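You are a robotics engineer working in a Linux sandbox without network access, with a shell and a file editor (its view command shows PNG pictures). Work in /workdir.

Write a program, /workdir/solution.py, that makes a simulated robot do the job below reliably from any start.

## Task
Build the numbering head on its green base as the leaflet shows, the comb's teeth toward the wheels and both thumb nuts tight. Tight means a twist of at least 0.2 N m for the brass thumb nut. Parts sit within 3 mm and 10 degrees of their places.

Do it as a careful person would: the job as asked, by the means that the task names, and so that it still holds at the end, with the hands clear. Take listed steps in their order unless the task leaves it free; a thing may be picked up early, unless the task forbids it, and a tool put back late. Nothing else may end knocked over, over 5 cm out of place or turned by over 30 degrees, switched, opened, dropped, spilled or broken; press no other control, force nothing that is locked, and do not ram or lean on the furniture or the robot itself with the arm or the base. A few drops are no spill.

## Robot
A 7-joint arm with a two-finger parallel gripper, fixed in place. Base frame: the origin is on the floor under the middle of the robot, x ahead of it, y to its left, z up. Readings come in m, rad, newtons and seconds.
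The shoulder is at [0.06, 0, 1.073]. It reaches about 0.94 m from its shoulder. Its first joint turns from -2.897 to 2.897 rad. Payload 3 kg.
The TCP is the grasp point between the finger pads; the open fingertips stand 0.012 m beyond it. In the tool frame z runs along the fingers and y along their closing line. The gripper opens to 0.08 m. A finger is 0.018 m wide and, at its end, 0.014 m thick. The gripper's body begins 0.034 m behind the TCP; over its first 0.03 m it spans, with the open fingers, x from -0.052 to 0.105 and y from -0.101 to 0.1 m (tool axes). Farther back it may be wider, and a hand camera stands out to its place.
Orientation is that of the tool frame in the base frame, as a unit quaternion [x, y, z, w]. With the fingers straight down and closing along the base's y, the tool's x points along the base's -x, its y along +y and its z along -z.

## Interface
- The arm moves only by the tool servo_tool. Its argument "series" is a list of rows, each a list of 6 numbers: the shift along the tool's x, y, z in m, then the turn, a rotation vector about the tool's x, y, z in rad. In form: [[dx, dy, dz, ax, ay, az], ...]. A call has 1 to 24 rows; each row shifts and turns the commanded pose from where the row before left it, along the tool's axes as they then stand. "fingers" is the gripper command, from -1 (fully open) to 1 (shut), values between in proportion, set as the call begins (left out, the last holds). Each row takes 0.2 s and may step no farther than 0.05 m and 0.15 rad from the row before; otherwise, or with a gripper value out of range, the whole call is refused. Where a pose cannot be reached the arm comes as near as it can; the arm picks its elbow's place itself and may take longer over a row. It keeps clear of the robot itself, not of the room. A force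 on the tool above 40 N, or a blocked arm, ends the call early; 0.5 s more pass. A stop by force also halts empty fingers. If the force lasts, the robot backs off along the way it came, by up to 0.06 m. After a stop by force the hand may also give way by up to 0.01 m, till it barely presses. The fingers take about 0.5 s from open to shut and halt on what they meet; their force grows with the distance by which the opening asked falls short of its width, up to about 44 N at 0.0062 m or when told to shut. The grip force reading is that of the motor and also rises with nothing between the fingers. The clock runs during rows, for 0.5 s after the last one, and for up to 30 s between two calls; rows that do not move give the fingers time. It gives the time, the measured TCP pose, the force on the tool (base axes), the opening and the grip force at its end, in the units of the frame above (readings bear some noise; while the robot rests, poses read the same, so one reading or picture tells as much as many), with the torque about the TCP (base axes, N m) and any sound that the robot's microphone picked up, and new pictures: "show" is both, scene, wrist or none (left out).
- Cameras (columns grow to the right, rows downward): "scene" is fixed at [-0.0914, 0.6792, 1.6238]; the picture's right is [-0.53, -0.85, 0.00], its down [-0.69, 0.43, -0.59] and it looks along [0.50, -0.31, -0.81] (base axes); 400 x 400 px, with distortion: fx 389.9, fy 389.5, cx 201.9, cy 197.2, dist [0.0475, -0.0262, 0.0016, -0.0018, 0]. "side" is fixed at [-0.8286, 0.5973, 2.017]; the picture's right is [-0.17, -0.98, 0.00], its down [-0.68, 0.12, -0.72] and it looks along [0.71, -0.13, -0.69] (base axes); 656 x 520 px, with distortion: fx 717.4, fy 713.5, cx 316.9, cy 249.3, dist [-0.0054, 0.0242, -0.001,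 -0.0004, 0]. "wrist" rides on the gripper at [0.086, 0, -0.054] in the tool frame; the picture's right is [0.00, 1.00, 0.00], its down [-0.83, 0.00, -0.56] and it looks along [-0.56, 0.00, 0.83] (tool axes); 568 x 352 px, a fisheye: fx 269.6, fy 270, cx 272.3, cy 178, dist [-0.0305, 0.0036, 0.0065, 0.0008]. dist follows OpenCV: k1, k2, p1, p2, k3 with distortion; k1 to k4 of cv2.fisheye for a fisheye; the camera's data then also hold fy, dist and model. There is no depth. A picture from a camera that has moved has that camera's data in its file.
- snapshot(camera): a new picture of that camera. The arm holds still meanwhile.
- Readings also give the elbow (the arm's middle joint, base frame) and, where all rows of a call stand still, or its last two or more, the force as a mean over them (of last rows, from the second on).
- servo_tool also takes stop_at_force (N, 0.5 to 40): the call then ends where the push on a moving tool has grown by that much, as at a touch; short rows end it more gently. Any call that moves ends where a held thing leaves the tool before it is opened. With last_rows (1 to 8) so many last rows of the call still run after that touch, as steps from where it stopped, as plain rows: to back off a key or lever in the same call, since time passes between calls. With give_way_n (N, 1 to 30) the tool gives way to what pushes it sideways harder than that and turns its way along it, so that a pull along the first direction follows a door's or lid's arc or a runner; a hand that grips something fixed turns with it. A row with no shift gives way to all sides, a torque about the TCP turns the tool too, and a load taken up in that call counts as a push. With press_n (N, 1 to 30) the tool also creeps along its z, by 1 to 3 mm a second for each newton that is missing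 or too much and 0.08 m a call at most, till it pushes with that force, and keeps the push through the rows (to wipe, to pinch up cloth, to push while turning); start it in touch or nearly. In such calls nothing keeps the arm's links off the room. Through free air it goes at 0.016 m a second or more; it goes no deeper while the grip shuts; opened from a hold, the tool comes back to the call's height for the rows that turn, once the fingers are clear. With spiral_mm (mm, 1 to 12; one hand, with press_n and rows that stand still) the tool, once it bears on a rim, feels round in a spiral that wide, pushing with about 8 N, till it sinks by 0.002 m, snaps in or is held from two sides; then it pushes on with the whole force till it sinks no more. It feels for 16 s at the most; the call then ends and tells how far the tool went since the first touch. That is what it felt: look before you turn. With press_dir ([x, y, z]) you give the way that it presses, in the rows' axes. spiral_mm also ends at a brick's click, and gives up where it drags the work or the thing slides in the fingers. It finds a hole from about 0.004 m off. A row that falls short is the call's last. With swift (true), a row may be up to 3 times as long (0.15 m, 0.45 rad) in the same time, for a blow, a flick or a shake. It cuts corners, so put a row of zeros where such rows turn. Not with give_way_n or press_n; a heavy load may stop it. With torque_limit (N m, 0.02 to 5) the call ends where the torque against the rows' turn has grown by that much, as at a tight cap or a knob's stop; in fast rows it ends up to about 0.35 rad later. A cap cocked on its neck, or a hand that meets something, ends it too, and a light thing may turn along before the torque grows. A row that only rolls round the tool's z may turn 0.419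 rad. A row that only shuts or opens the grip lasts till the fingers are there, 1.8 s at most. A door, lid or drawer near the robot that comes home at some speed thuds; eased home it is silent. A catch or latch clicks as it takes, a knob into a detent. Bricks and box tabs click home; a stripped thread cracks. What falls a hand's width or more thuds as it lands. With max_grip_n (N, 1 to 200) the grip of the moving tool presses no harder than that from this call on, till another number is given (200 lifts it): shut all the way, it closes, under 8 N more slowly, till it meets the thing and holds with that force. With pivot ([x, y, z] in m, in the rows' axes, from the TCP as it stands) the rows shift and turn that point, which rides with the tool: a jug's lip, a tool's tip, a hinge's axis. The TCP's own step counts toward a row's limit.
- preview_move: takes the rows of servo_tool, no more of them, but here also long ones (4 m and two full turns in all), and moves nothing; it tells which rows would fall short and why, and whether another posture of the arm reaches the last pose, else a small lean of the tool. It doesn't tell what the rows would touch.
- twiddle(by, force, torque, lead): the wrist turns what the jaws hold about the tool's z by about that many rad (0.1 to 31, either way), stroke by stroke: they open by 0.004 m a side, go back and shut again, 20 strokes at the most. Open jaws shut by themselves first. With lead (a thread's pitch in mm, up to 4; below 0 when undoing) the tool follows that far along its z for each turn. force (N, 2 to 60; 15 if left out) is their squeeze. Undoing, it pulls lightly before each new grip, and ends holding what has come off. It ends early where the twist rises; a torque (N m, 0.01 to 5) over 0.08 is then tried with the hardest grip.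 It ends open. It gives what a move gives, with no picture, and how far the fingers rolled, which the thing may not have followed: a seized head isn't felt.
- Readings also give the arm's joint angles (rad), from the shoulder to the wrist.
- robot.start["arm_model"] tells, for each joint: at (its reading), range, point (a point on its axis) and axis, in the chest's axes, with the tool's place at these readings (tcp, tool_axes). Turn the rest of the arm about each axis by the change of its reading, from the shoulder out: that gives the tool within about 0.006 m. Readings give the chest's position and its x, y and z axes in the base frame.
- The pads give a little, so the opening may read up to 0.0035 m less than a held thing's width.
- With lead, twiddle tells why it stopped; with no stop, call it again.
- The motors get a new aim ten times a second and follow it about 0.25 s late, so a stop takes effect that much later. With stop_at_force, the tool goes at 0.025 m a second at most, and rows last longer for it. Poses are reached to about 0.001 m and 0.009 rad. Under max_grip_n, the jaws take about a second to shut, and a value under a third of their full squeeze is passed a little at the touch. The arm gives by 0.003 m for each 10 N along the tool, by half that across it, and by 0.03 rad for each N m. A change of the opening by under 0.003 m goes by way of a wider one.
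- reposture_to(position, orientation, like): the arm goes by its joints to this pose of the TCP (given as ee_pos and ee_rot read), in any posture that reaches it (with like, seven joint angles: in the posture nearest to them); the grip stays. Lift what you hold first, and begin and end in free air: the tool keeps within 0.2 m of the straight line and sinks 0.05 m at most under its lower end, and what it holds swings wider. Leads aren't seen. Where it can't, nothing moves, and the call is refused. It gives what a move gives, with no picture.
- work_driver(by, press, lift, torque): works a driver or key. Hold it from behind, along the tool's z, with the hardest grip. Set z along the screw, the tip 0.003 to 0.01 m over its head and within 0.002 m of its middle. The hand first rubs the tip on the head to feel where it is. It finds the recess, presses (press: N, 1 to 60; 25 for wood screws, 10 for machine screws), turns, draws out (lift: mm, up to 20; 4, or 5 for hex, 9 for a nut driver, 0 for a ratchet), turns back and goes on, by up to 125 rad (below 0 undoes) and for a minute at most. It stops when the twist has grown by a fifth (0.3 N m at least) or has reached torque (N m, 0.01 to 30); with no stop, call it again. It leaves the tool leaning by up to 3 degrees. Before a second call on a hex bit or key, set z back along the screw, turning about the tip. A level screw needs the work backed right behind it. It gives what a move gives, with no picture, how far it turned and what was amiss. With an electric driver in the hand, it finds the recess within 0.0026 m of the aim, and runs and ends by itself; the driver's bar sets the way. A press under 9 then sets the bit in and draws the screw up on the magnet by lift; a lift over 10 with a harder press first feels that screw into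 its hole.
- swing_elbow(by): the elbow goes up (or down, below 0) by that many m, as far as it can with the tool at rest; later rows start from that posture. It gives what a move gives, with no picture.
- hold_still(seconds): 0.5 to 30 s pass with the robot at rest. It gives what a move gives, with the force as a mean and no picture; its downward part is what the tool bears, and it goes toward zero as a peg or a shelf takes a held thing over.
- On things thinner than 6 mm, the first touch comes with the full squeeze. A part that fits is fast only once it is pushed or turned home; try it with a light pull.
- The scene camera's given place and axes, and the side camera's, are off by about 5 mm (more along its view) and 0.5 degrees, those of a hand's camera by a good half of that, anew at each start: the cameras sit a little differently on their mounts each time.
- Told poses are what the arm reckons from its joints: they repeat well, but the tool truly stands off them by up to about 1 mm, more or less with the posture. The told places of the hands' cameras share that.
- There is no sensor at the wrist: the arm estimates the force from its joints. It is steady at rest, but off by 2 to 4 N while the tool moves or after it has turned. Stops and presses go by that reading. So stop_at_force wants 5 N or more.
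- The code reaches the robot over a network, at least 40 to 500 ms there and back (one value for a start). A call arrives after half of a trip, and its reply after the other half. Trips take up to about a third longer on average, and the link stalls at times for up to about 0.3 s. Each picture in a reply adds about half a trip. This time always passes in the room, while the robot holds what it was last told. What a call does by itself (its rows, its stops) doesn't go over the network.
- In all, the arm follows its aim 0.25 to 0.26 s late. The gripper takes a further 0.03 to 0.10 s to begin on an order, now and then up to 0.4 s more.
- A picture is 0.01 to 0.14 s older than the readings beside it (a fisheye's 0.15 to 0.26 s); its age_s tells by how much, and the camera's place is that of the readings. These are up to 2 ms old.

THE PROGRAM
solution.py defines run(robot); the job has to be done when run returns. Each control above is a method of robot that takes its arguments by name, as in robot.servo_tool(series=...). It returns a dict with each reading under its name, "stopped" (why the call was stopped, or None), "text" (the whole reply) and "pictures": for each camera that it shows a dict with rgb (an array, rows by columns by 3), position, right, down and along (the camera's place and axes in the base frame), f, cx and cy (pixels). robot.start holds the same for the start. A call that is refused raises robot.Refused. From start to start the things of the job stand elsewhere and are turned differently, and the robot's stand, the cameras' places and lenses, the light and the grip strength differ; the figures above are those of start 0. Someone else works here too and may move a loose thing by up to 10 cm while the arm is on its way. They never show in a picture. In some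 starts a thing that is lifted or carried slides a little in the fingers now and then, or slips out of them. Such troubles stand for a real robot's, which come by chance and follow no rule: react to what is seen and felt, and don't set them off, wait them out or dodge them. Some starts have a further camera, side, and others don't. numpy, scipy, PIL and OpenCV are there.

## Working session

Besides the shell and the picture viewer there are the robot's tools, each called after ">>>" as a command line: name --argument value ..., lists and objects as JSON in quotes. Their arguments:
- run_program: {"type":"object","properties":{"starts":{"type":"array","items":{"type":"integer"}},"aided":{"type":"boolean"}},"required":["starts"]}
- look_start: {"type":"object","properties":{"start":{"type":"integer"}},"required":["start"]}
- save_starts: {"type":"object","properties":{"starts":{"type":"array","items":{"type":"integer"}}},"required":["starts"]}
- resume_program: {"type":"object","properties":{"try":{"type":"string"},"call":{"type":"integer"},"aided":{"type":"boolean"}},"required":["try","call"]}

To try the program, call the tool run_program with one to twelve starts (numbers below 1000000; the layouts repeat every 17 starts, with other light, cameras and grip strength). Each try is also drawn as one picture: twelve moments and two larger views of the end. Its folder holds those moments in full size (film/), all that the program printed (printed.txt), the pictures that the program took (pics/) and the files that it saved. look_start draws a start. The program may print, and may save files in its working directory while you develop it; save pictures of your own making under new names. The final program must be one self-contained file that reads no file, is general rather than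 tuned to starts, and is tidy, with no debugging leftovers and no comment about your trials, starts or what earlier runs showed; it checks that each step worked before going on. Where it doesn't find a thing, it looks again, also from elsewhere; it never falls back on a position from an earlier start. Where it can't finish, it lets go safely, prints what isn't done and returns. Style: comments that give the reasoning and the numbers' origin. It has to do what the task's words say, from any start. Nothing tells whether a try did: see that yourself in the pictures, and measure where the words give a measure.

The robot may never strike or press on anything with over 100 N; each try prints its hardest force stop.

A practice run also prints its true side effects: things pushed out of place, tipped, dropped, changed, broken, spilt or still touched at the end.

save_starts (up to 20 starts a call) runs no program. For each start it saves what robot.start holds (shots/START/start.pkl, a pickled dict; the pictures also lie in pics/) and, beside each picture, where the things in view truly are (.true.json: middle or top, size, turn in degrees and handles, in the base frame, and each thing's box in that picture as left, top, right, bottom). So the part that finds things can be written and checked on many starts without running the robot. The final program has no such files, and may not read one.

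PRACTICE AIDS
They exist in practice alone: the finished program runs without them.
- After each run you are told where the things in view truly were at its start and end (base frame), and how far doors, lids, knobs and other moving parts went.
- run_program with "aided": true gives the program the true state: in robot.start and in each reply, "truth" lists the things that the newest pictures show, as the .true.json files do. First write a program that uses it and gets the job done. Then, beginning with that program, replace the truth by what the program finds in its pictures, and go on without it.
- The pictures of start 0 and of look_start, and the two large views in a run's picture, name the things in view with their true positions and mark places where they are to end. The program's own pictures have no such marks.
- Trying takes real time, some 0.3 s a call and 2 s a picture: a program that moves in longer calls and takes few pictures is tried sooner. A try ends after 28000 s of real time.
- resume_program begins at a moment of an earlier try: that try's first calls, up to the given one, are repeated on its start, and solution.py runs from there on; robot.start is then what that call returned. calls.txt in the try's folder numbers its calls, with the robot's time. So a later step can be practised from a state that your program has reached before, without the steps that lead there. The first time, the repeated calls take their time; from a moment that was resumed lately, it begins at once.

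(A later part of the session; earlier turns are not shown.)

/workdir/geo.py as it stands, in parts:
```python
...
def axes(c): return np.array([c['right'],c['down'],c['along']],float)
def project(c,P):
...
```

```bash
cd /workdir; tail -n +31 runs/006_start0/printed.txt | cut -c1-200 | head -28; python3 -c "
from geo import *
S=pickle.load(open('runs/006_start0/shots.pkl','rb'))
ims=[]
for tag,r,l in S:
    c=r['pictures']['wrist']; R=Rot.from_quat(l['ee_rot']).as_matrix()
    d=c['position']-l['ee_pos']-R@[0.0862,0,-0.0533]
    A0=np.array([[0,1,0],[-.8268,0,-.5625],[-.5625,0,.8268]])
    print(tag,(d*1e3).round(1),(Rot.from_matrix(axes(c).T@A0@R.T).as_rotvec()*1e3).round(1))
    a=c['rgb'][...,::-1].copy(); cv2.putText(a,tag,(10,30),0,0.8,(0,255,255),2); ims.append(a)
ims=[ims[i] for i in (0,2,4,5,6,7,8,9,10,12,13,15,17,20,21)]
cv2.imwrite('view/a.png',np.vstack([np.hstack(ims[i:i+3]) for i in range(0,15,3)]))
"
```

```text
go [0.4219 0.3804 0.9038] err [ 0.9  0.6 -0.1] [-0.0012  0.0082 -0.004 ] None 27.4 [0.483, 0.202, 0.321, 2.3, -0.096, 0.656, 0.094] [1.3, -0.7, 0.0] [0.12, 0.25, -0.06]
hold [0.4219 0.3804 0.9038] err [ 0.5  0.1 -0.3] [-0.0012  0.0082 -0.004 ] None 29.1 [0.483, 0.202, 0.321, 2.302, -0.096, 0.656, 0.094] [1.3, 0.0, 0.8] [0.04, 0.23, -0.04]
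go [0.46   0.4185 0.9102] err [-0.4  0.1  0.3] [-0.0038 -0.0016  0.0001] None 30.9 [0.567, 0.614, 0.293, 1.592, -0.136, 1.487, 0.117] [0.2, 0.5, -0.3] [-0.31, 0.23, -0.19]
hold [0.46   0.4185 0.9102] err [-0.4  0.1  0.4] [-0.0018 -0.0013 -0.0011] None 32.6 [0.567, 0.614, 0.293, 1.592, -0.136, 1.485, 0.117] [-0.5, 0.3, -0.3] [-0.29, 0.16, -0.18]
go [0.3919 0.3504 0.8963] err [ 0.1 -0.2 -0.2] [ 0.0027 -0.0004  0.0049] None 35.1 [0.487, 0.073, 0.283, 2.67, -0.222, 0.049, 0.195] [-0.3, -0.7, 1.3] [0.13, 0.18, 0.03]
go [0.3976 0.4248 0.9042] err [ 0.2  0.2 -0.3] [-0.0027 -0.0005 -0.0056] None 37.3 [0.784, 0.37, 0.239, 2.011, -0.513, 1.124, 0.588] [-1.1, 1.4, -1.2] [-0.01, -0.05, 0.11]
go [0.4663 0.3561 0.9042] err [0.9 0.3 1.1] [ 0.0005 -0.0014  0.0072] None 39.8 [0.262, 0.365, 0.365, 2.049, 0.307, 1.03, -0.407] [1.5, -0.8, 0.2] [-0.3, 0.37, 0.0]
go [0.4158 0.395  0.9038] err [-0.5 -0.4 -0.5] [ 0.004 -0.004 -0.004] None 42.5 [0.616, 0.208, 0.22, 2.29, -0.073, 0.646, 0.894] [3.0, 0.9, 0.1] [-0.05, 0.16, -0.18]
go [0.4219 0.4096 0.9038] err [ 0.4 -0.6 -0.1] [-0.0022  0.0052 -0.0005] None 44.9 [0.716, 0.243, 0.131, 2.227, -0.047, 0.677, 1.665] [1.8, -0.6, -0.9] [-0.03, -0.01, -0.27]
go [0.4486 0.3829 0.9522] err [-0.2  1.2  0.3] [-0.0019  0.003   0.0038] None 46.8 [0.473, 0.192, 0.204, 2.164, 0.508, 0.911, 1.119] [1.6, -1.0, -0.8] [-0.11, 0.14, -0.46]
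go [0.4287 0.3872 1.0112] err [ 0.1 -0.4 -0.4] [ 0.0036 -0.002  -0.0027] None 50.4 [0.506, 0.234, 0.321, 1.89, -0.056, 1.375, 0.07] [1.1, -0.9, 0.2] [0.0, 0.14, -0.04]
go [0.4365 0.3743 0.9038] err [ 0.  -1.   0.3] [-0.0071  0.0042  0.    ] None 52.9 [0.407, 0.218, 0.372, 2.281, -0.129, 0.668, -0.696] [1.0, 0.6, 0.0] [-0.03, 0.37, 0.19]
go [0.4511 0.3804 0.9038] err [ 0.3  0.4 -0.1] [ 0.0029 -0.0034  0.0014] None 55.3 [0.304, 0.267, 0.466, 2.234, -0.192, 0.674, -1.452] [-1.0, 0.8, 0.5] [-0.12, 0.23, 0.15]
go [0.4244 0.4071 0.9522] err [-0.2  0.2  0.5] [ 0.0008 -0.0051 -0.0044] None 57.2 [0.552, 0.216, 0.415, 2.136, -0.635, 0.993, -0.983] [1.1, -1.1, -0.7] [0.05, 0.27, 0.13]
go [0.4429 0.395  0.9149] err [ 0.3  0.3 -0. ] [-0.0022  0.0023  0.0018] None 59.6 [0.311, 0.227, 0.499, 2.285, -0.433, 0.579, -1.995] [0.0, -0.1, 1.4] [0.03, 0.3, 0.3]
go [0.4511 0.4096 0.9038] err [-0.4 -0.4 -0.6] [ 0.0034 -0.0029  0.0005] None 62.1 [0.192, 0.353, 0.623, 2.155, -0.311, 0.716, -2.904] [-0.2, -0.4, 0.8] [0.0, 0.29, 0.27]
go [0.475  0.3565 0.9534] err [0.3 0.1 0.5] [-0.0032  0.0078  0.0014] None 65.8 [0.265, 0.171, 0.449, 2.196, -0.098, 0.801, -1.58] [1.2, 1.2, -1.3] [-0.2, 0.61, 0.13]
go [0.4338 0.3923 0.89  ] err [ 0.7 -0.   0.2] [-0.0011 -0.0026  0.0005] None 69.4 [0.522, 0.269, 0.284, 2.248, -0.131, 0.637, 0.113] [1.2, -0.8, 0.6] [0.02, 0.15, -0.06]
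-0.5 0.0599 0.0
0 0.04 0.0
0.5 0.02 0.0
1 0.0 34.3
{'stopped': None, 'text': 'would fall short: row 1 (row 1: the arm is stretched; short by 0.334 m and 0.0 rad; no clear posture reaches the last pose from here)', 'would fall short': 'row 1 (row 1: th
c0 [-0.9  0.4  0. ] [-1.3 -0.9  0.7]
c0b [-0.8  0.5  0.1] [-1.5 -0.6  0.8]
c1 [-0.9  1.1 -0. ] [-0.8  0.8  0.1]
c1b [-0.9  1.2 -0.1] [-2.3  0.2  1.3]
c2 [-1.2  0.4 -0.1] [-1.7 -0.  -1.9]
c3 [-1.2  0.9 -0.1] [-0.9 -0.4  0.5]
c4 [-0.4  0.6 -0.2] [-2.3  0.8 -0.7]
c5 [-0.9  0.9  0. ] [-2.2  1.3  0.5]
c6 [-1.1  1.  -0.1] [-2.  -1.3 -0.2]
c7 [-0.8  0.5 -0.3] [-1.7 -1.3 -1.7]
c8 [-0.7  0.9  0.1] [-2.8  0.7  0.5]
c9 [-0.9  1.  -0. ] [-1.6 -0.4 -0.4]
c10 [-1.   0.6  0.1] [-1.6 -0.6 -1.1]
c11 [-1.2  1.2 -0.2] [-2.  -1.3 -1.1]
c12 [-1.   0.7  0. ] [-1.4 -0.6 -0.4]
c13 [-0.9  0.7  0.1] [-0.9 -0.3 -1.8]
c14 [-1.   1.   0.3] [-1.2 -0.8 -0.4]
c15 [-0.8  1.1  0.2] [-1.8 -0.8  2. ]
f-0.5 [-0.7  1.   0.1] [-1.8 -0.7 -0.5]
f0 [-0.7  1.   0.1] [-1.8 -0.7 -0.4]
f0.5 [-0.7  1.   0.1] [-1.8 -0.7 -0.4]
f1 [-0.7  1.   0.1] [-1.8 -0.7 -0.4]
```

View /workdir/view/a.png

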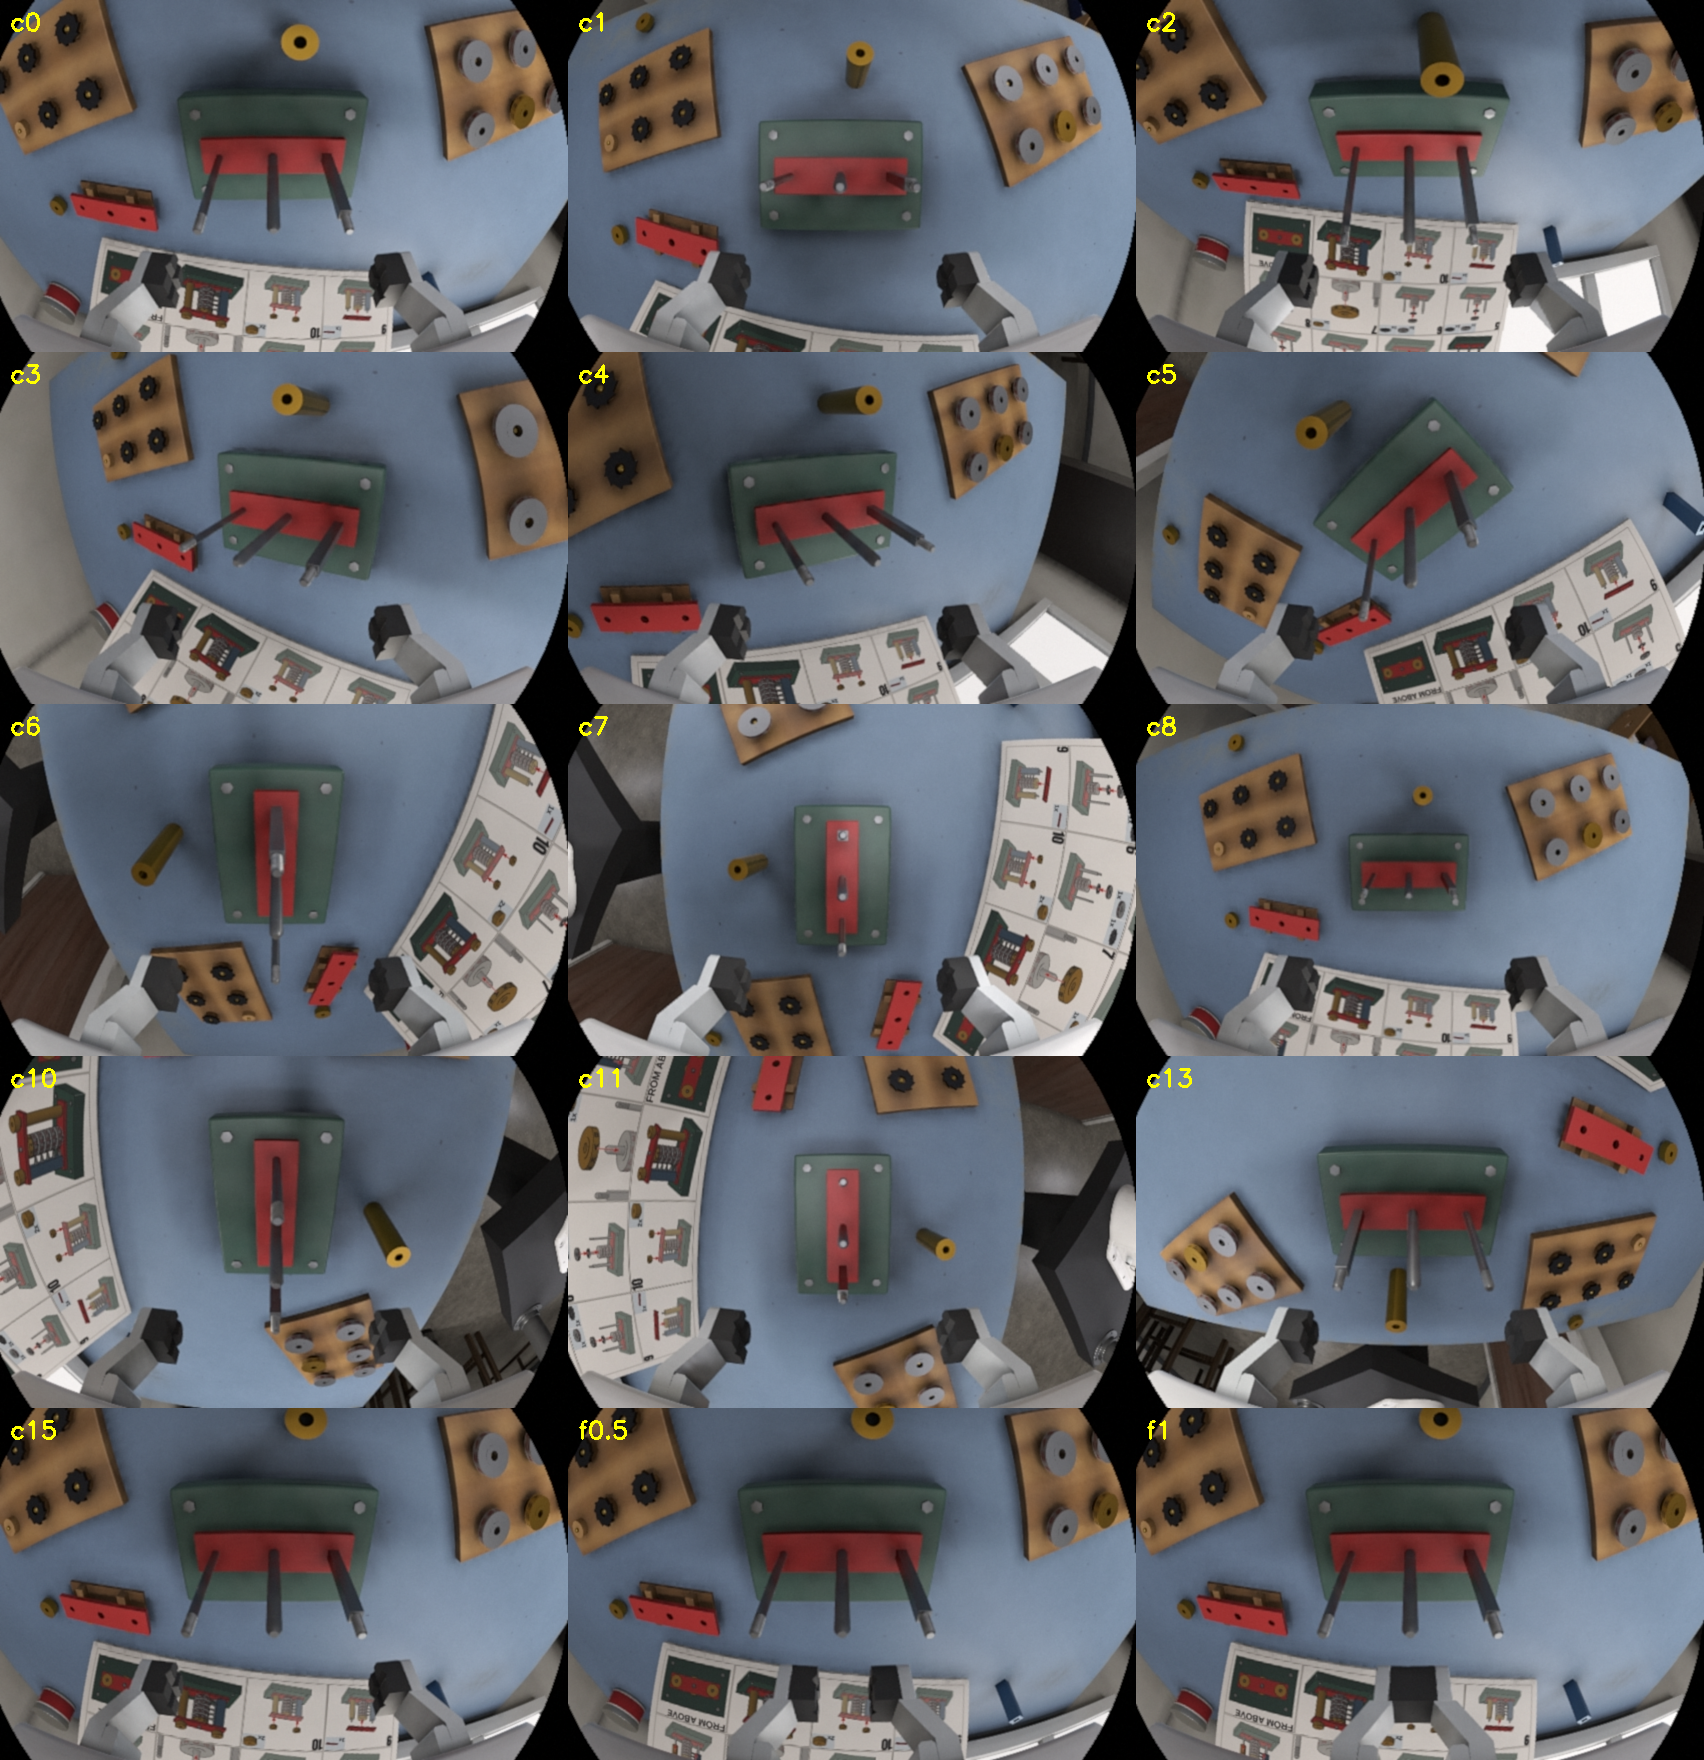

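```bash
cd /workdir; cat > m2.py <<'EOF'
from geo import *
import sys
from scipy.optimize import least_squares
from scipy.ndimage import map_coordinates, gaussian_filter1d
S=pickle.load(open('runs/006_start0/shots.pkl','rb'))[:18]
A0=np.array([[0,1,0],[-.8268,0,-.5625],[-.5625,0,.8268]]); A0/=np.linalg.norm(A0,axis=1)[:,None]
M0=np.array([0.0862,0,-0.0533])
mode=sys.argv[1]
def tool(r,l):
    c=r['pictures']['wrist']
    Rc=Rot.from_matrix(axes(c).T@A0).as_matrix()
    if mode=='cam': return c['position']-Rc@M0,Rc
    if mode=='tcp': return np.array(l['ee_pos']),Rot.from_quat(l['ee_rot']).as_matrix()
    if mode=='mix': return np.array(l['ee_pos']),Rc
T=[tool(r,l) for t,r,l in S]
def cam(i,d,e=None):
    c=dict(S[i][1]['pictures']['wrist']); p,R=T[i]
    c['position']=p+R@(M0+d[:3])+(0 if e is None else e); c['right'],c['down'],c['along']=A0@Rot.from_rotvec(d[3:6]).as_matrix().T@R.T; return c
names=['x','y','z','yaw','bu','bv','bz','pl','pw','pt','su','rm','rr','sq','gl','gw','gz']
x0=dict(x=.4365,y=.395,z=0.77,yaw=np.radians(135),bu=.06,bv=.036,bz=-0.005,pl=.058,pw=.016,pt=.006,su=.043,rm=.004,rr=.003,sq=.005,gl=.072,gw=.048,gz=-.006)
def model(x,C):
    q=dict(zip(names,x)); Rb=Rot.from_euler('z',q['yaw']).as_matrix(); o=np.array([q['x'],q['y'],q['z']])
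    e=Rb.T@(C-o); P=[];N=[];K=[]
    def add(p,n,k): P.append(p);N.append(n);K.append(k)
    for su in (-1,1):
        for sv in (-1,1):
            for a in np.arange(12)*np.pi/6:
                n=np.array([np.cos(a),np.sin(a),0]); add(np.array([su*q['bu'],sv*q['bv'],q['bz']])+n*.0037,n,0)
    for s in (-1,1):
        for t in np.linspace(-.9,.9,16):
            add([t*q['pl'],s*q['pw'],-q['pt'] if s*e[1]>.016 else 0],[0,s,0],1)
            if s*e[1]<.048: add([t*q['gl'],s*q['gw'],q['gz']],[0,s,0],3)
        for t in np.linspace(-.8,.8,7):
            add([s*q['pl'],t*q['pw'],-q['pt'] if s*e[0]>.058 else 0],[s,0,0],1)
            if s*e[0]<.072: add([s*q['gl'],t*q['gw'],q['gz']],[s,0,0],3)
    for u,r in ((0,q['rm']),(-q['su'],q['rr'])):
        d=e[:2]-[u,0]; D=np.linalg.norm(d)
        if D<0.05: continue
        n=np.array([-d[1],d[0],0])/D
        for s in (-1,1):
            for h in np.linspace(0.01,0.066,12): add(np.array([u,0,h])+s*n*r,s*n,2)
    return np.array(P)@Rb.T+o,np.array(N,float)@Rb.T,np.array(K)
W={0:np.array([1,0,0]),1:np.array([1,-1,0]),3:np.array([0,0,-1])}
def search(c,P,N,K,rng):
    uv=project(c,P); tan=np.cross(N,[0,0,1.]); tan[K==2]=[0,0,1]
    t=project(c,P+tan*1e-4)-uv; n=np.c_[t[:,1],-t[:,0]]; n/=np.linalg.norm(n,axis=1)[:,None]
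    n*=np.sign(np.sum(n*(project(c,P+N*1e-4)-uv),1))[:,None]
    s=np.arange(-rng-2,rng+2.01,0.25); pts=uv[:,None]+n[:,None]*s[None,:,None]
    prof=cv2.remap(c['rgb'].astype(np.float32),pts[...,0].astype(np.float32),pts[...,1].astype(np.float32),cv2.INTER_CUBIC)
    g=-gaussian_filter1d(prof,2.5,axis=1,order=1)*4
    m=np.zeros(g.shape[:2])
    for k in range(4): m[K==k]=g[K==k]@W[k] if k in W else np.linalg.norm(g[K==k],axis=2)
    mm=m.copy(); mm[:,:8]=0; mm[:,-8:]=0; j=np.clip(mm.argmax(1),1,len(s)-2); r=np.arange(len(j))
    a,b,cc=m[r,j-1],m[r,j],m[r,j+1]; off=s[j]+0.25*np.clip(.5*(a-cc)/np.minimum(a-2*b+cc,-1e-6),-1,1)
    return uv+n*off[:,None],n,(b>4)&(b>=a)&(b>=cc)
d=np.array([0,-.002,0,0,0,0.]); x=np.array([x0[n] for n in names]); nv=len(S); E=np.zeros((nv,3))
for it,rng in enumerate((6,4,2.5,2,2,2)):
    obs=[]; Cs=[]
    for i in range(nv):
        c=cam(i,d,E[i]); Cs.append(c['position']); P,N,K=model(x,c['position']); obs.append(search(c,P,N,K,rng)+(K,))
    free=it>=5
    def res(v):
        d=v[:6]; x=v[6:6+len(names)]; r=[]
        for i in range(nv):
            e=v[6+len(names)+3*i:][:3] if free else None
            c=cam(i,d,e); P,N,K=model(x,Cs[i]); f,n,ok,_=obs[i]
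            r.append((np.sum((project(c,P)-f)*n,1))[ok])
        if free: r.append(v[6+len(names):]/0.0003*0.3)
        return np.concatenate(r)
    o=least_squares(res,np.r_[d,x,E.ravel()] if free else np.r_[d,x],x_scale=1e-3,loss='cauchy',f_scale=0.5,max_nfev=8)
    d=o.x[:6]; x=o.x[6:6+len(names)]
    if free: E=o.x[6+len(names):].reshape(-1,3)
    print(it,np.median(abs(o.fun)).round(3),(d*1e3).round(2))
    if it>=4: print({n:round(v*1e3,2) for n,v in zip(names,x.tolist())})
print((E*1e3).round(2).T)
pickle.dump((d,x,E,[cam(i,d,E[i]) for i in range(nv)]),open(f'cal_{mode}.pkl','wb'))
EOF
time python3 m2.py cam > o1.txt & python3 m2.py tcp > o2.txt; wait; cat o1.txt o2.txt
```

```text
Traceback (most recent call last):
  File "/workdir/m2.py", line 70, in <module>
    o=least_squares(res,np.r_[d,x,E.ravel()] if free else np.r_[d,x],x_scale=1e-3,loss='cauchy',f_scale=0.5,max_nfev=8)
  File "/workdir/m2.py", line 67, in res
    r.append((np.sum((project(c,P)-f)*n,1))[ok])
                      ~~~~~~~~~~~~^~
ValueError: operands could not be broadcast together with shapes (172,2) (165,2) 
Traceback (most recent call last):
  File "/workdir/m2.py", line 70, in <module>
    o=least_squares(res,np.r_[d,x,E.ravel()] if free else np.r_[d,x],x_scale=1e-3,loss='cauchy',f_scale=0.5,max_nfev=8)
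  File "/workdir/m2.py", line 67, in res
    r.append((np.sum((project(c,P)-f)*n,1))[ok])
                      ~~~~~~~~~~~~^~
ValueError: operands could not be broadcast together with shapes (164,2) (140,2) 

real	0m0.876s
user	0m0.754s
sys	0m0.075s
```

```bash
cd /workdir; python3 - <<'EOF'
s=open('m2.py').read()
s=s.replace("e=Rb.T@(C-o); P=[]","e=C; P=[]")
s=s.replace("Cs.append(c['position']); P,N,K=model(x,c['position'])","Cs.append(Rot.from_euler('z',x[3]).as_matrix().T@(c['position']-x[:3])); P,N,K=model(x,Cs[-1])")
s=s.replace("e=Rb","e=Rb")
open('m2.py','w').write(s)
EOF
export OMP_NUM_THREADS=1; time python3 m2.py cam > o1.txt 2>&1 & python3 m2.py tcp > o2.txt 2>&1; wait; tail -n 16 o1.txt o2.txt
```

```text
==> o1.txt <==
0 0.517 [-0.12 -1.58 -0.02 -0.07 -0.04 -0.06]
1 0.34 [-0.3  -1.93  2.21 -0.61 -4.72 -2.41]
2 0.305 [ 0.04 -2.02  1.93 -0.85 -5.76 -2.89]
3 0.278 [  0.5   -2.26   4.53   0.38 -13.23  -7.07]
4 0.275 [  0.5   -2.26   4.56   0.45 -13.26  -7.2 ]
{'x': 436.77, 'y': 394.59, 'z': 769.24, 'yaw': 2359.84, 'bu': 59.19, 'bv': 35.54, 'bz': -3.51, 'pl': 57.31, 'pw': 15.88, 'pt': 2.8, 'su': 42.52, 'rm': 3.77, 'rr': 2.72, 'sq': -300939.83, 'gl': 74.08, 'gw': 49.54, 'gz': -7.51}
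5 0.216 [-4.9  -0.92  9.38  0.99 -7.69  2.02]
{'x': 436.85, 'y': 394.73, 'z': 771.13, 'yaw': 2350.79, 'bu': 56.93, 'bv': 34.19, 'bz': -3.52, 'pl': 55.09, 'pw': 15.28, 'pt': 2.5, 'su': 40.78, 'rm': 3.62, 'rr': 2.61, 'sq': -601890.51, 'gl': 71.31, 'gw': 47.65, 'gz': -7.4}
[[ 0.25  0.13 -0.11  0.08  0.43  0.11 -1.64 -0.02 -0.09  0.46  0.29  0.14
   0.47 -0.28  0.02  0.13  0.13 -0.5 ]
 [-0.14 -0.16 -0.06  0.07  0.17 -0.25 -0.44 -0.14  0.15  0.2   1.31 -0.38
  -0.12  0.16  0.06  0.25  0.77 -1.45]
 [ 0.62  0.69 -0.1   0.14 -0.09 -0.38  1.38  0.43  0.14 -1.3  -2.29  0.84
   0.64 -1.44  0.02  0.13 -0.92  1.48]]

==> o2.txt <==
    self._update_fun()
    ~~~~~~~~~~~~~~~~^^
    self.f = self.fun_wrapped(xp_copy(self.x))
             ~~~~~~~~~~~~~~~~^^^^^^^^^^^^^^^^^
    return np.atleast_1d(self.fun(x))
                         ~~~~~~~~^^^
    return self.f(x, *self.args, **self.kwargs)
           ~~~~~~^^^^^^^^^^^^^^^^^^^^^^^^^^^^^^
  File "/workdir/m2.py", line 67, in res
    r.append((np.sum((project(c,P)-f)*n,1))[ok])
                      ~~~~~~~~~~~~^~
ValueError: operands could not be broadcast together with shapes (164,2) (140,2) 
real	0m5.430s
user	0m5.345s
sys	0m0.052s
```

```bash
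cd /workdir; python3 - <<'EOF'
s=open('m2.py').read()
s=s.replace("if D<0.05: continue","if np.hypot(e[0]+(0.043 if u else 0),e[1])<0.05: continue")
i=s.index("    def res(v):")
s=s[:i]+'''    def res(v):
        d=v[:6]; x=v[6:6+len(names)]; r=[]
        for i in range(nv):
            e=v[6+len(names)+3*i:][:3] if free else None
            c=cam(i,d,e); P,N,K=model(x,Cs[i]); f,n,ok,_=obs[i]
            r.append((np.sum((project(c,P)-f)*n,1))[ok])
        return np.concatenate(r)
    v=np.r_[d,x,E.ravel()] if free else np.r_[d,x]
    v0=np.r_[np.zeros(6),[x0[n] for n in names],np.zeros(3*nv)][:len(v)]
    sg=np.r_[[.003]*3,[.005]*3,[.01]*len(names),[.00005]*(3*nv)][:len(v)]
    r0=res(v); J=np.array([(res(v+1e-6*np.eye(len(v))[k])-r0)/1e-6 for k in range(len(v))]).T
    dv=np.zeros(len(v))
    for k in range(15):
        r=r0+J@dv; w=1/(1+(r/(0.2*rng))**2)/0.3**2
        dv=-np.linalg.solve(J.T@(J*w[:,None])+np.diag(1/sg**2),J.T@(w*r0)+(v-v0)/sg**2)
    v=v+dv; d=v[:6]; x=v[6:6+len(names)]
    if free: E=v[6+len(names):].reshape(-1,3)
    print(it,np.median(abs(r)).round(3),(d*1e3).round(2))
    if it in (4,6): print({n:round(v*1e3,2) for n,v in zip(names,x.tolist())})
np.set_printoptions(linewidth=200,suppress=True)
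print((E*1e3).round(2).T)
pickle.dump((d,x,E,[cam(i,d,E[i]) for i in range(nv)]),open(f'cal_{mode}.pkl','wb'))
'''
s=s.replace("(6,4,2.5,2,2,2)","(6,4,2.5,2,2,2,2)")
open('m2.py','w').write(s)
EOF
export OMP_NUM_THREADS=1; time python3 m2.py cam > o1.txt 2>&1 & python3 m2.py tcp > o2.txt 2>&1; wait; tail -n 12 o1.txt o2.txt
```

```text
==> o1.txt <==
0 0.279 [  0.84  -2.28   4.11   0.83 -13.11  -7.82]
1 0.286 [  0.44  -2.27   4.59   0.54 -13.05  -7.36]
2 0.277 [  0.48  -2.25   4.53   0.45 -13.15  -7.12]
3 0.276 [  0.52  -2.24   4.46   0.36 -13.16  -6.92]
4 0.277 [  0.51  -2.24   4.46   0.35 -13.12  -6.91]
{'x': 436.77, 'y': 394.59, 'z': 769.25, 'yaw': 2359.58, 'bu': 59.2, 'bv': 35.55, 'bz': -3.5, 'pl': 57.33, 'pw': 15.89, 'pt': 2.69, 'su': 42.53, 'rm': 3.77, 'rr': 2.72, 'sq': 5.0, 'gl': 74.09, 'gw': 49.55, 'gz': -7.48}
5 0.234 [ -0.04  -2.17   4.76   0.24 -12.02  -6.21]
6 0.234 [ -0.1   -2.16   4.85   0.26 -12.03  -6.18]
{'x': 436.77, 'y': 394.59, 'z': 769.41, 'yaw': 2358.7, 'bu': 58.99, 'bv': 35.42, 'bz': -3.53, 'pl': 57.12, 'pw': 15.84, 'pt': 2.55, 'su': 42.34, 'rm': 3.75, 'rr': 2.71, 'sq': 5.0, 'gl': 73.85, 'gw': 49.37, 'gz': -7.5}
[[ 0.1   0.08  0.01  0.09  0.01 -0.08 -0.34  0.03  0.    0.04 -0.02 -0.06 -0.02 -0.03 -0.08  0.    0.21  0.06]
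 [ 0.02  0.03 -0.02  0.04 -0.04  0.    0.01 -0.05  0.01  0.03  0.14 -0.02 -0.05  0.04 -0.05 -0.01  0.12 -0.2 ]
 [ 0.07  0.08 -0.01  0.01 -0.04 -0.07  0.    0.03 -0.01 -0.03 -0.02  0.03  0.01 -0.03  0.01 -0.   -0.05  0.03]]

==> o2.txt <==
0 0.305 [ 0.52 -1.88  2.42  2.19 -9.49 -6.2 ]
1 0.318 [-0.44 -1.87  3.86  1.79 -9.56 -5.64]
2 0.31 [-0.33 -1.86  3.58  1.95 -9.24 -5.83]
3 0.308 [-0.33 -1.86  3.5   2.02 -8.99 -5.98]
4 0.309 [-0.34 -1.85  3.51  2.01 -8.99 -5.88]
{'x': 437.64, 'y': 394.09, 'z': 770.03, 'yaw': 2359.11, 'bu': 59.15, 'bv': 35.51, 'bz': -3.56, 'pl': 57.21, 'pw': 15.85, 'pt': 3.08, 'su': 42.45, 'rm': 3.77, 'rr': 2.72, 'sq': 5.0, 'gl': 73.99, 'gw': 49.47, 'gz': -7.66}
5 0.236 [-0.63 -1.86  3.72  1.15 -8.82 -4.55]
6 0.239 [-0.74 -1.86  3.88  1.09 -8.82 -4.54]
{'x': 437.65, 'y': 394.09, 'z': 770.26, 'yaw': 2357.39, 'bu': 58.97, 'bv': 35.39, 'bz': -3.59, 'pl': 57.04, 'pw': 15.81, 'pt': 2.76, 'su': 42.29, 'rm': 3.76, 'rr': 2.7, 'sq': 5.0, 'gl': 73.78, 'gw': 49.33, 'gz': -7.62}
[[ 0.17  0.15 -0.19 -0.05  0.12 -0.11 -0.33 -0.05  0.1   0.18 -0.1  -0.05  0.    0.   -0.03 -0.07  0.23  0.01]
 [-0.08 -0.03  0.05  0.04 -0.23  0.03 -0.08 -0.01  0.06 -0.06  0.02  0.06 -0.06  0.06 -0.11  0.    0.26  0.08]
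 [ 0.07  0.1  -0.01 -0.   -0.08 -0.09 -0.06 -0.02  0.04 -0.02 -0.06  0.06  0.   -0.04  0.01  0.02 -0.01  0.1 ]]
real	0m2.837s
user	0m2.736s
sys	0m0.036s
```

```bash
cd /workdir; cat >> m2.py <<'EOF'
ims=[]
for i in (0,2,7,15):
    c=cam(i,d,E[i]); P,N,K=model(x,Cs[i]); f,n,ok,_=obs[i]; uv=project(c,P)
    F=4.5; x0_,y0_=175,50
    a=cv2.resize(c['rgb'][y0_:y0_+200,x0_:x0_+200,::-1],None,fx=F,fy=F,interpolation=cv2.INTER_CUBIC)
    for u,g,o_ in zip(uv,f,ok):
        cv2.circle(a,tuple(((u-[x0_,y0_]+.5)*F-.5).round().astype(int)),1,(0,255,255),-1)
        if o_: cv2.line(a,tuple(((u-[x0_,y0_]+.5)*F-.5).round().astype(int)),tuple(((u+(g-u)*5-[x0_,y0_]+.5)*F-.5).round().astype(int)),(255,255,255))
    ims.append(a)
cv2.imwrite('view/a.png',np.vstack([np.hstack(ims[:2]),np.hstack(ims[2:])]))
EOF
python3 m2.py cam > o1.txt
```

```text
(no output)
```

View /workdir/view/a.png

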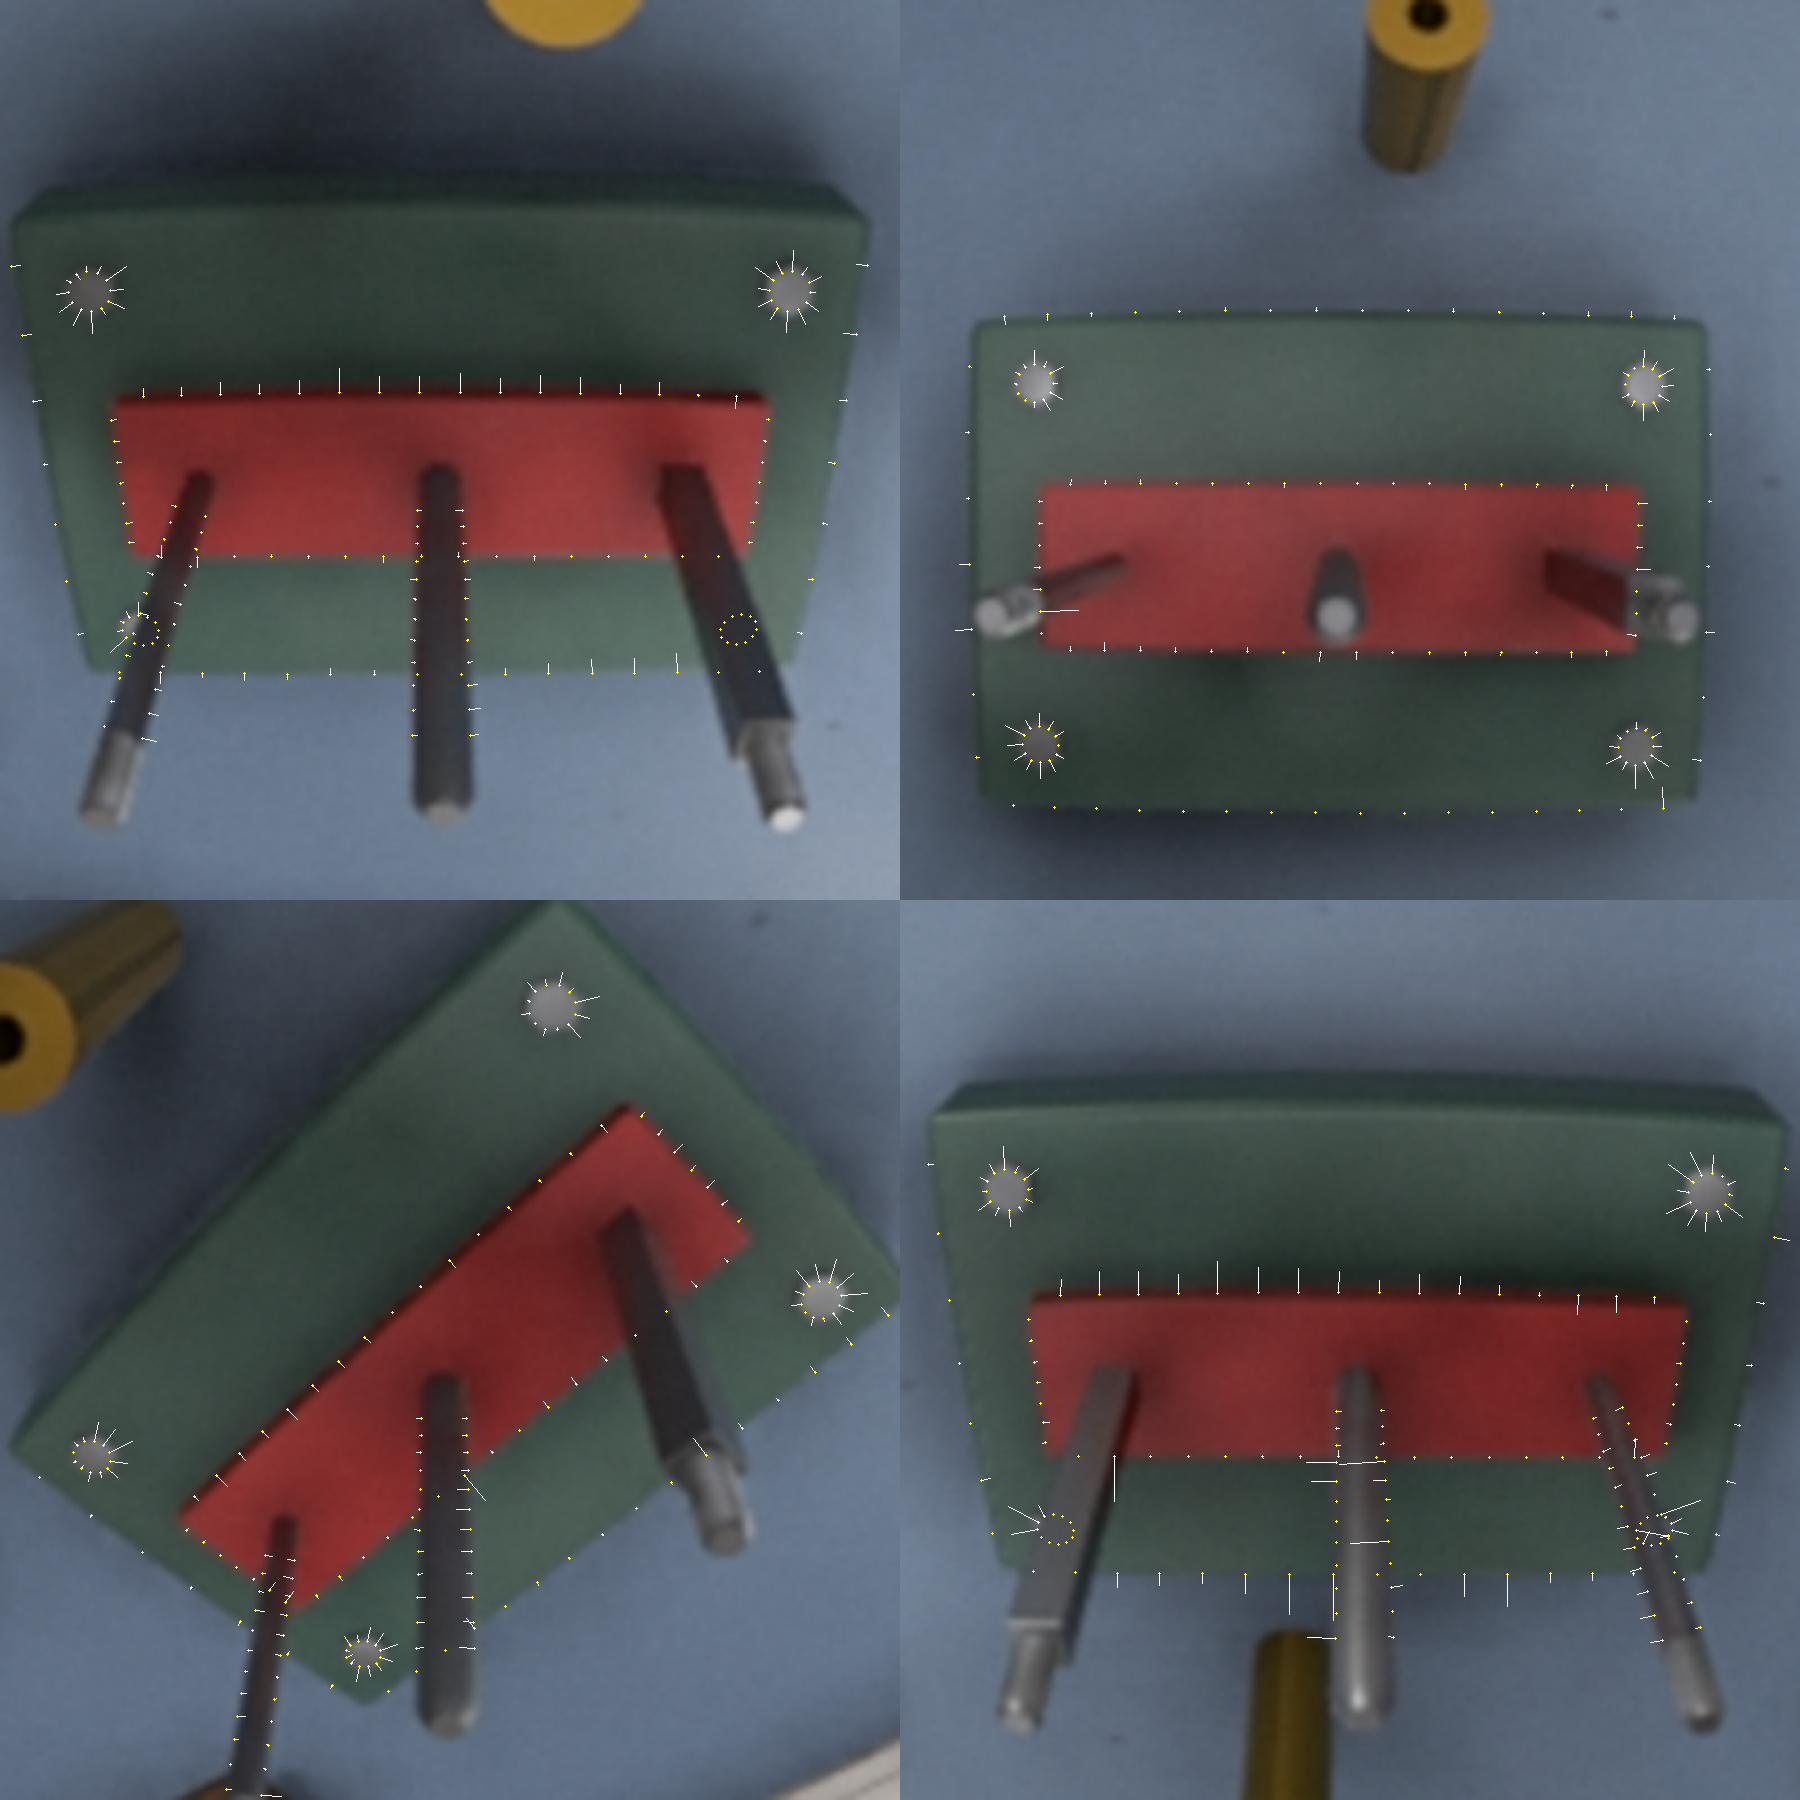

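```bash
cd /workdir; python3 - <<'EOF'
s=open('m2.py').read()
s=s.replace("+n*.0037","+n*q['sq']").replace("sq=.005","sq=.0043")
s=s.replace("-q['pt'] if s*e[1]>.016 else 0","0").replace("-q['pt'] if s*e[0]>.058 else 0","0")
s=s.replace("            if s*e[1]<.048: add([t*q['gl'],s*q['gw'],q['gz']],[0,s,0],3)\n","").replace("            if s*e[0]<.072: add([s*q['gl'],t*q['gw'],q['gz']],[s,0,0],3)\n","")
s=s.replace("1:np.array([1,-1,0])","1:np.array([1,0,0])")
open('m2.py','w').write(s)
EOF
export OMP_NUM_THREADS=1; python3 m2.py tcp > o2.txt 2>&1;  python3 m2.py cam > o1.txt 2>&1; tail -n 8 o1.txt o2.txt
```

```text
==> o1.txt <==
4 0.232 [  2.71  -2.21   1.6   -0.06 -13.27  -5.72]
{'x': 436.78, 'y': 394.68, 'z': 768.67, 'yaw': 2357.78, 'bu': 60.33, 'bv': 36.24, 'bz': -3.89, 'pl': 58.34, 'pw': 16.14, 'pt': 6.0, 'su': 43.46, 'rm': 3.88, 'rr': 2.77, 'sq': 4.16, 'gl': 72.0, 'gw': 48.0, 'gz': -6.0}
5 0.196 [  2.06  -2.11   1.96  -0.21 -12.05  -4.79]
6 0.198 [  2.01  -2.1    2.02  -0.2  -12.06  -4.75]
{'x': 436.78, 'y': 394.68, 'z': 768.9, 'yaw': 2356.71, 'bu': 60.07, 'bv': 36.09, 'bz': -3.88, 'pl': 58.09, 'pw': 16.08, 'pt': 6.0, 'su': 43.23, 'rm': 3.85, 'rr': 2.76, 'sq': 4.15, 'gl': 72.0, 'gw': 48.0, 'gz': -6.0}
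[[ 0.07  0.06  0.05  0.1   0.02 -0.09 -0.31  0.04  0.02  0.03 -0.01 -0.08 -0.02 -0.02 -0.09 -0.    0.2   0.04]
 [ 0.02  0.04 -0.01  0.   -0.02  0.01 -0.04 -0.05 -0.03  0.06  0.15 -0.05  0.   -0.   -0.04  0.01  0.1  -0.15]
 [ 0.02  0.05 -0.01  0.    0.02 -0.08 -0.03  0.01 -0.02  0.01  0.02 -0.    0.02  0.01  0.04 -0.01 -0.03 -0.02]]

==> o2.txt <==
4 0.279 [  1.    -1.75   2.1    1.28 -10.1   -3.73]
{'x': 437.65, 'y': 394.19, 'z': 769.86, 'yaw': 2355.84, 'bu': 59.68, 'bv': 35.88, 'bz': -3.86, 'pl': 57.73, 'pw': 15.97, 'pt': 6.0, 'su': 43.01, 'rm': 3.84, 'rr': 2.75, 'sq': 4.12, 'gl': 72.0, 'gw': 48.0, 'gz': -6.0}
5 0.208 [ 1.09 -1.78  1.63  0.71 -9.52 -3.07]
6 0.208 [ 0.95 -1.77  1.82  0.69 -9.49 -2.94]
{'x': 437.66, 'y': 394.18, 'z': 769.94, 'yaw': 2355.07, 'bu': 59.72, 'bv': 35.89, 'bz': -3.87, 'pl': 57.75, 'pw': 15.99, 'pt': 6.0, 'su': 42.99, 'rm': 3.84, 'rr': 2.74, 'sq': 4.13, 'gl': 72.0, 'gw': 48.0, 'gz': -6.0}
[[ 0.14  0.13 -0.15 -0.04  0.12 -0.12 -0.3  -0.03  0.12  0.15 -0.07 -0.06  0.01  0.02 -0.06 -0.06  0.21  0.01]
 [-0.08 -0.02  0.06  0.01 -0.24  0.03 -0.12 -0.02  0.02 -0.03  0.06  0.06 -0.02  0.01 -0.09  0.01  0.24  0.13]
 [ 0.02  0.06 -0.    0.   -0.06 -0.09 -0.08 -0.03  0.03  0.03 -0.01  0.03  0.   -0.    0.04  0.02  0.02  0.03]]
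```

```bash
cd /workdir; python3 - <<'EOF'
s=open('m2.py').read()
s=s.replace("[.01]*len(names),[.00005]*(3*nv)","[.02 if n in ('x','y','z','yaw') else .0005 if n in ('sq','rm','rr') else 1e-6 for n in names],[.0003]*(3*nv)").replace("bz=-0.005","bz=-0.0039")
s=s.replace("/0.3**2","/0.5**2").replace("free=it>=5","free=it>=2")
s=s.replace("[:18]","[:18]\nif len(sys.argv)>2: S=[S[int(i)] for i in sys.argv[2].split(',')]")
s=s.replace("    if it in (4,6): print(","    if it in (): print(").replace("    print(it,np","    if it==6: print(it,(x[:4]*1e3).round(2),'tcp in cam',(A0@Rot.from_rotvec(d[3:6]).as_matrix().T@-(M0+d[:3])*1e3).round(2),np")
s=s.replace("    if mode=='mix': return np.array(l['ee_pos']),Rc","    if mode=='mix': return np.array(l['ee_pos']),Rc\n    if mode=='avg': return (np.array(l['ee_pos'])+c['position']-Rc@M0)/2,Rc")
s=s[:s.index("ims=[]")].replace("print((E*1e3).round(2).T)","print('   E rms',(E*1e3).std(0).round(2))")
open('m2.py','w').write(s)
EOF
export OMP_NUM_THREADS=1; for m in tcp mix avg; do python3 m2.py $m; done; echo; for v in 0,8,12 0,2,8,12 0,2,4,8,12 0,2,9,13,10 0,5,6,8,12,15 7,11,2,17; do python3 m2.py cam $v; done;  python3 m2.py cam
```

```text
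6 [ 437.67  394.17  769.97 2353.52] tcp in cam [ 1.4  41.82 92.77] 0.188 [ 0.94 -1.43  0.75  1.14 -7.21 -1.09]
   E rms [0.25 0.16 0.12]
6 [ 437.73  393.95  770.01 2353.05] tcp in cam [ 1.49 41.9  92.88] 0.185 [ 1.13 -1.54  0.81  0.35 -8.32 -0.76]
   E rms [0.19 0.18 0.12]
6 [ 437.25  394.31  769.59 2353.36] tcp in cam [ 1.48 42.14 92.53] 0.185 [ 1.13 -1.57  1.23  0.29 -8.45 -1.11]
   E rms [0.18 0.17 0.11]

6 [ 436.7   394.69  770.75 2352.48] tcp in cam [ 1.5  41.33 93.39] 0.175 [ 0.91 -1.46 -0.    0.43 -7.63  0.16]
   E rms [0.05 0.05 0.13]
6 [ 436.73  394.68  769.14 2351.97] tcp in cam [ 1.45 42.21 92.03] 0.177 [ 0.84 -1.37  1.59  0.58 -7.3   0.49]
   E rms [0.08 0.03 0.12]
6 [ 436.74  394.67  769.17 2349.74] tcp in cam [ 1.46 42.03 92.02] 0.166 [ 0.63 -1.23  1.39  0.07 -6.11  2.55]
   E rms [0.08 0.04 0.11]
6 [ 436.73  394.59  769.06 2353.55] tcp in cam [ 1.44 41.97 92.03] 0.187 [ 0.62 -1.61  1.41 -0.04 -6.86 -1.96]
   E rms [0.08 0.28 0.11]
6 [ 436.83  394.68  768.66 2356.07] tcp in cam [ 1.39 42.46 91.61] 0.189 [ 0.76 -1.62  2.    1.23 -6.42 -3.36]
   E rms [0.19 0.1  0.14]
6 [ 436.74  395.04  769.55 2352.51] tcp in cam [ 1.33 41.91 92.36] 0.179 [ 0.78 -1.31  1.13  0.15 -7.1   0.15]
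   E rms [0.06 0.11 0.14]
6 [ 436.77  394.67  769.16 2353.63] tcp in cam [ 1.48 42.37 92.18] 0.185 [ 1.13 -1.59  1.67  0.23 -8.59 -1.43]
   E rms [0.19 0.19 0.12]
```

```bash
cd /workdir; cat > m3.py <<'EOF'
from geo import *
d,x,E,C=pickle.load(open('cal_cam.pkl','rb'))
Rb=Rot.from_euler('z',x[3]).as_matrix(); o=x[:3]
rows=[]
for i in (17,4,15):
    c=C[i]; ims=[]
    for u0 in (-0.043,0,0.043):
        res=0.00005
        U,Z=np.meshgrid(u0+np.arange(-200,200)*res,0.092-np.arange(560)*res)
        uv=project(c,np.stack([U,0*U,Z],-1)@Rb.T+o).astype(np.float32)
        a=cv2.remap(c['rgb'][...,::-1].copy(),uv[...,0],uv[...,1],cv2.INTER_CUBIC)
        a=np.clip(a*1.4,0,255).astype(np.uint8)
        for z in range(64,92,2):
            y=int((92-z)*20); cv2.line(a,(0,y),(30,y),(0,255,255)); cv2.putText(a,str(z),(32,y+4),0,.45,(0,255,255)); cv2.line(a,(197,y),(203,y),(0,255,255))
        for u in range(-6,7): cv2.line(a,(200+u*20,545),(200+u*20,560),(0,255,255))
        ims.append(a)
    e=Rb.T@(c['position']-o); print(i,e.round(3))
    rows.append(np.hstack(ims))
cv2.imwrite('view/a.png',np.vstack(rows))
EOF
python3 m3.py
```

```text
17 [-0.001  0.091  0.173]
4 [-0.001  0.163  0.145]
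15 [ 0.004 -0.107  0.186]
```

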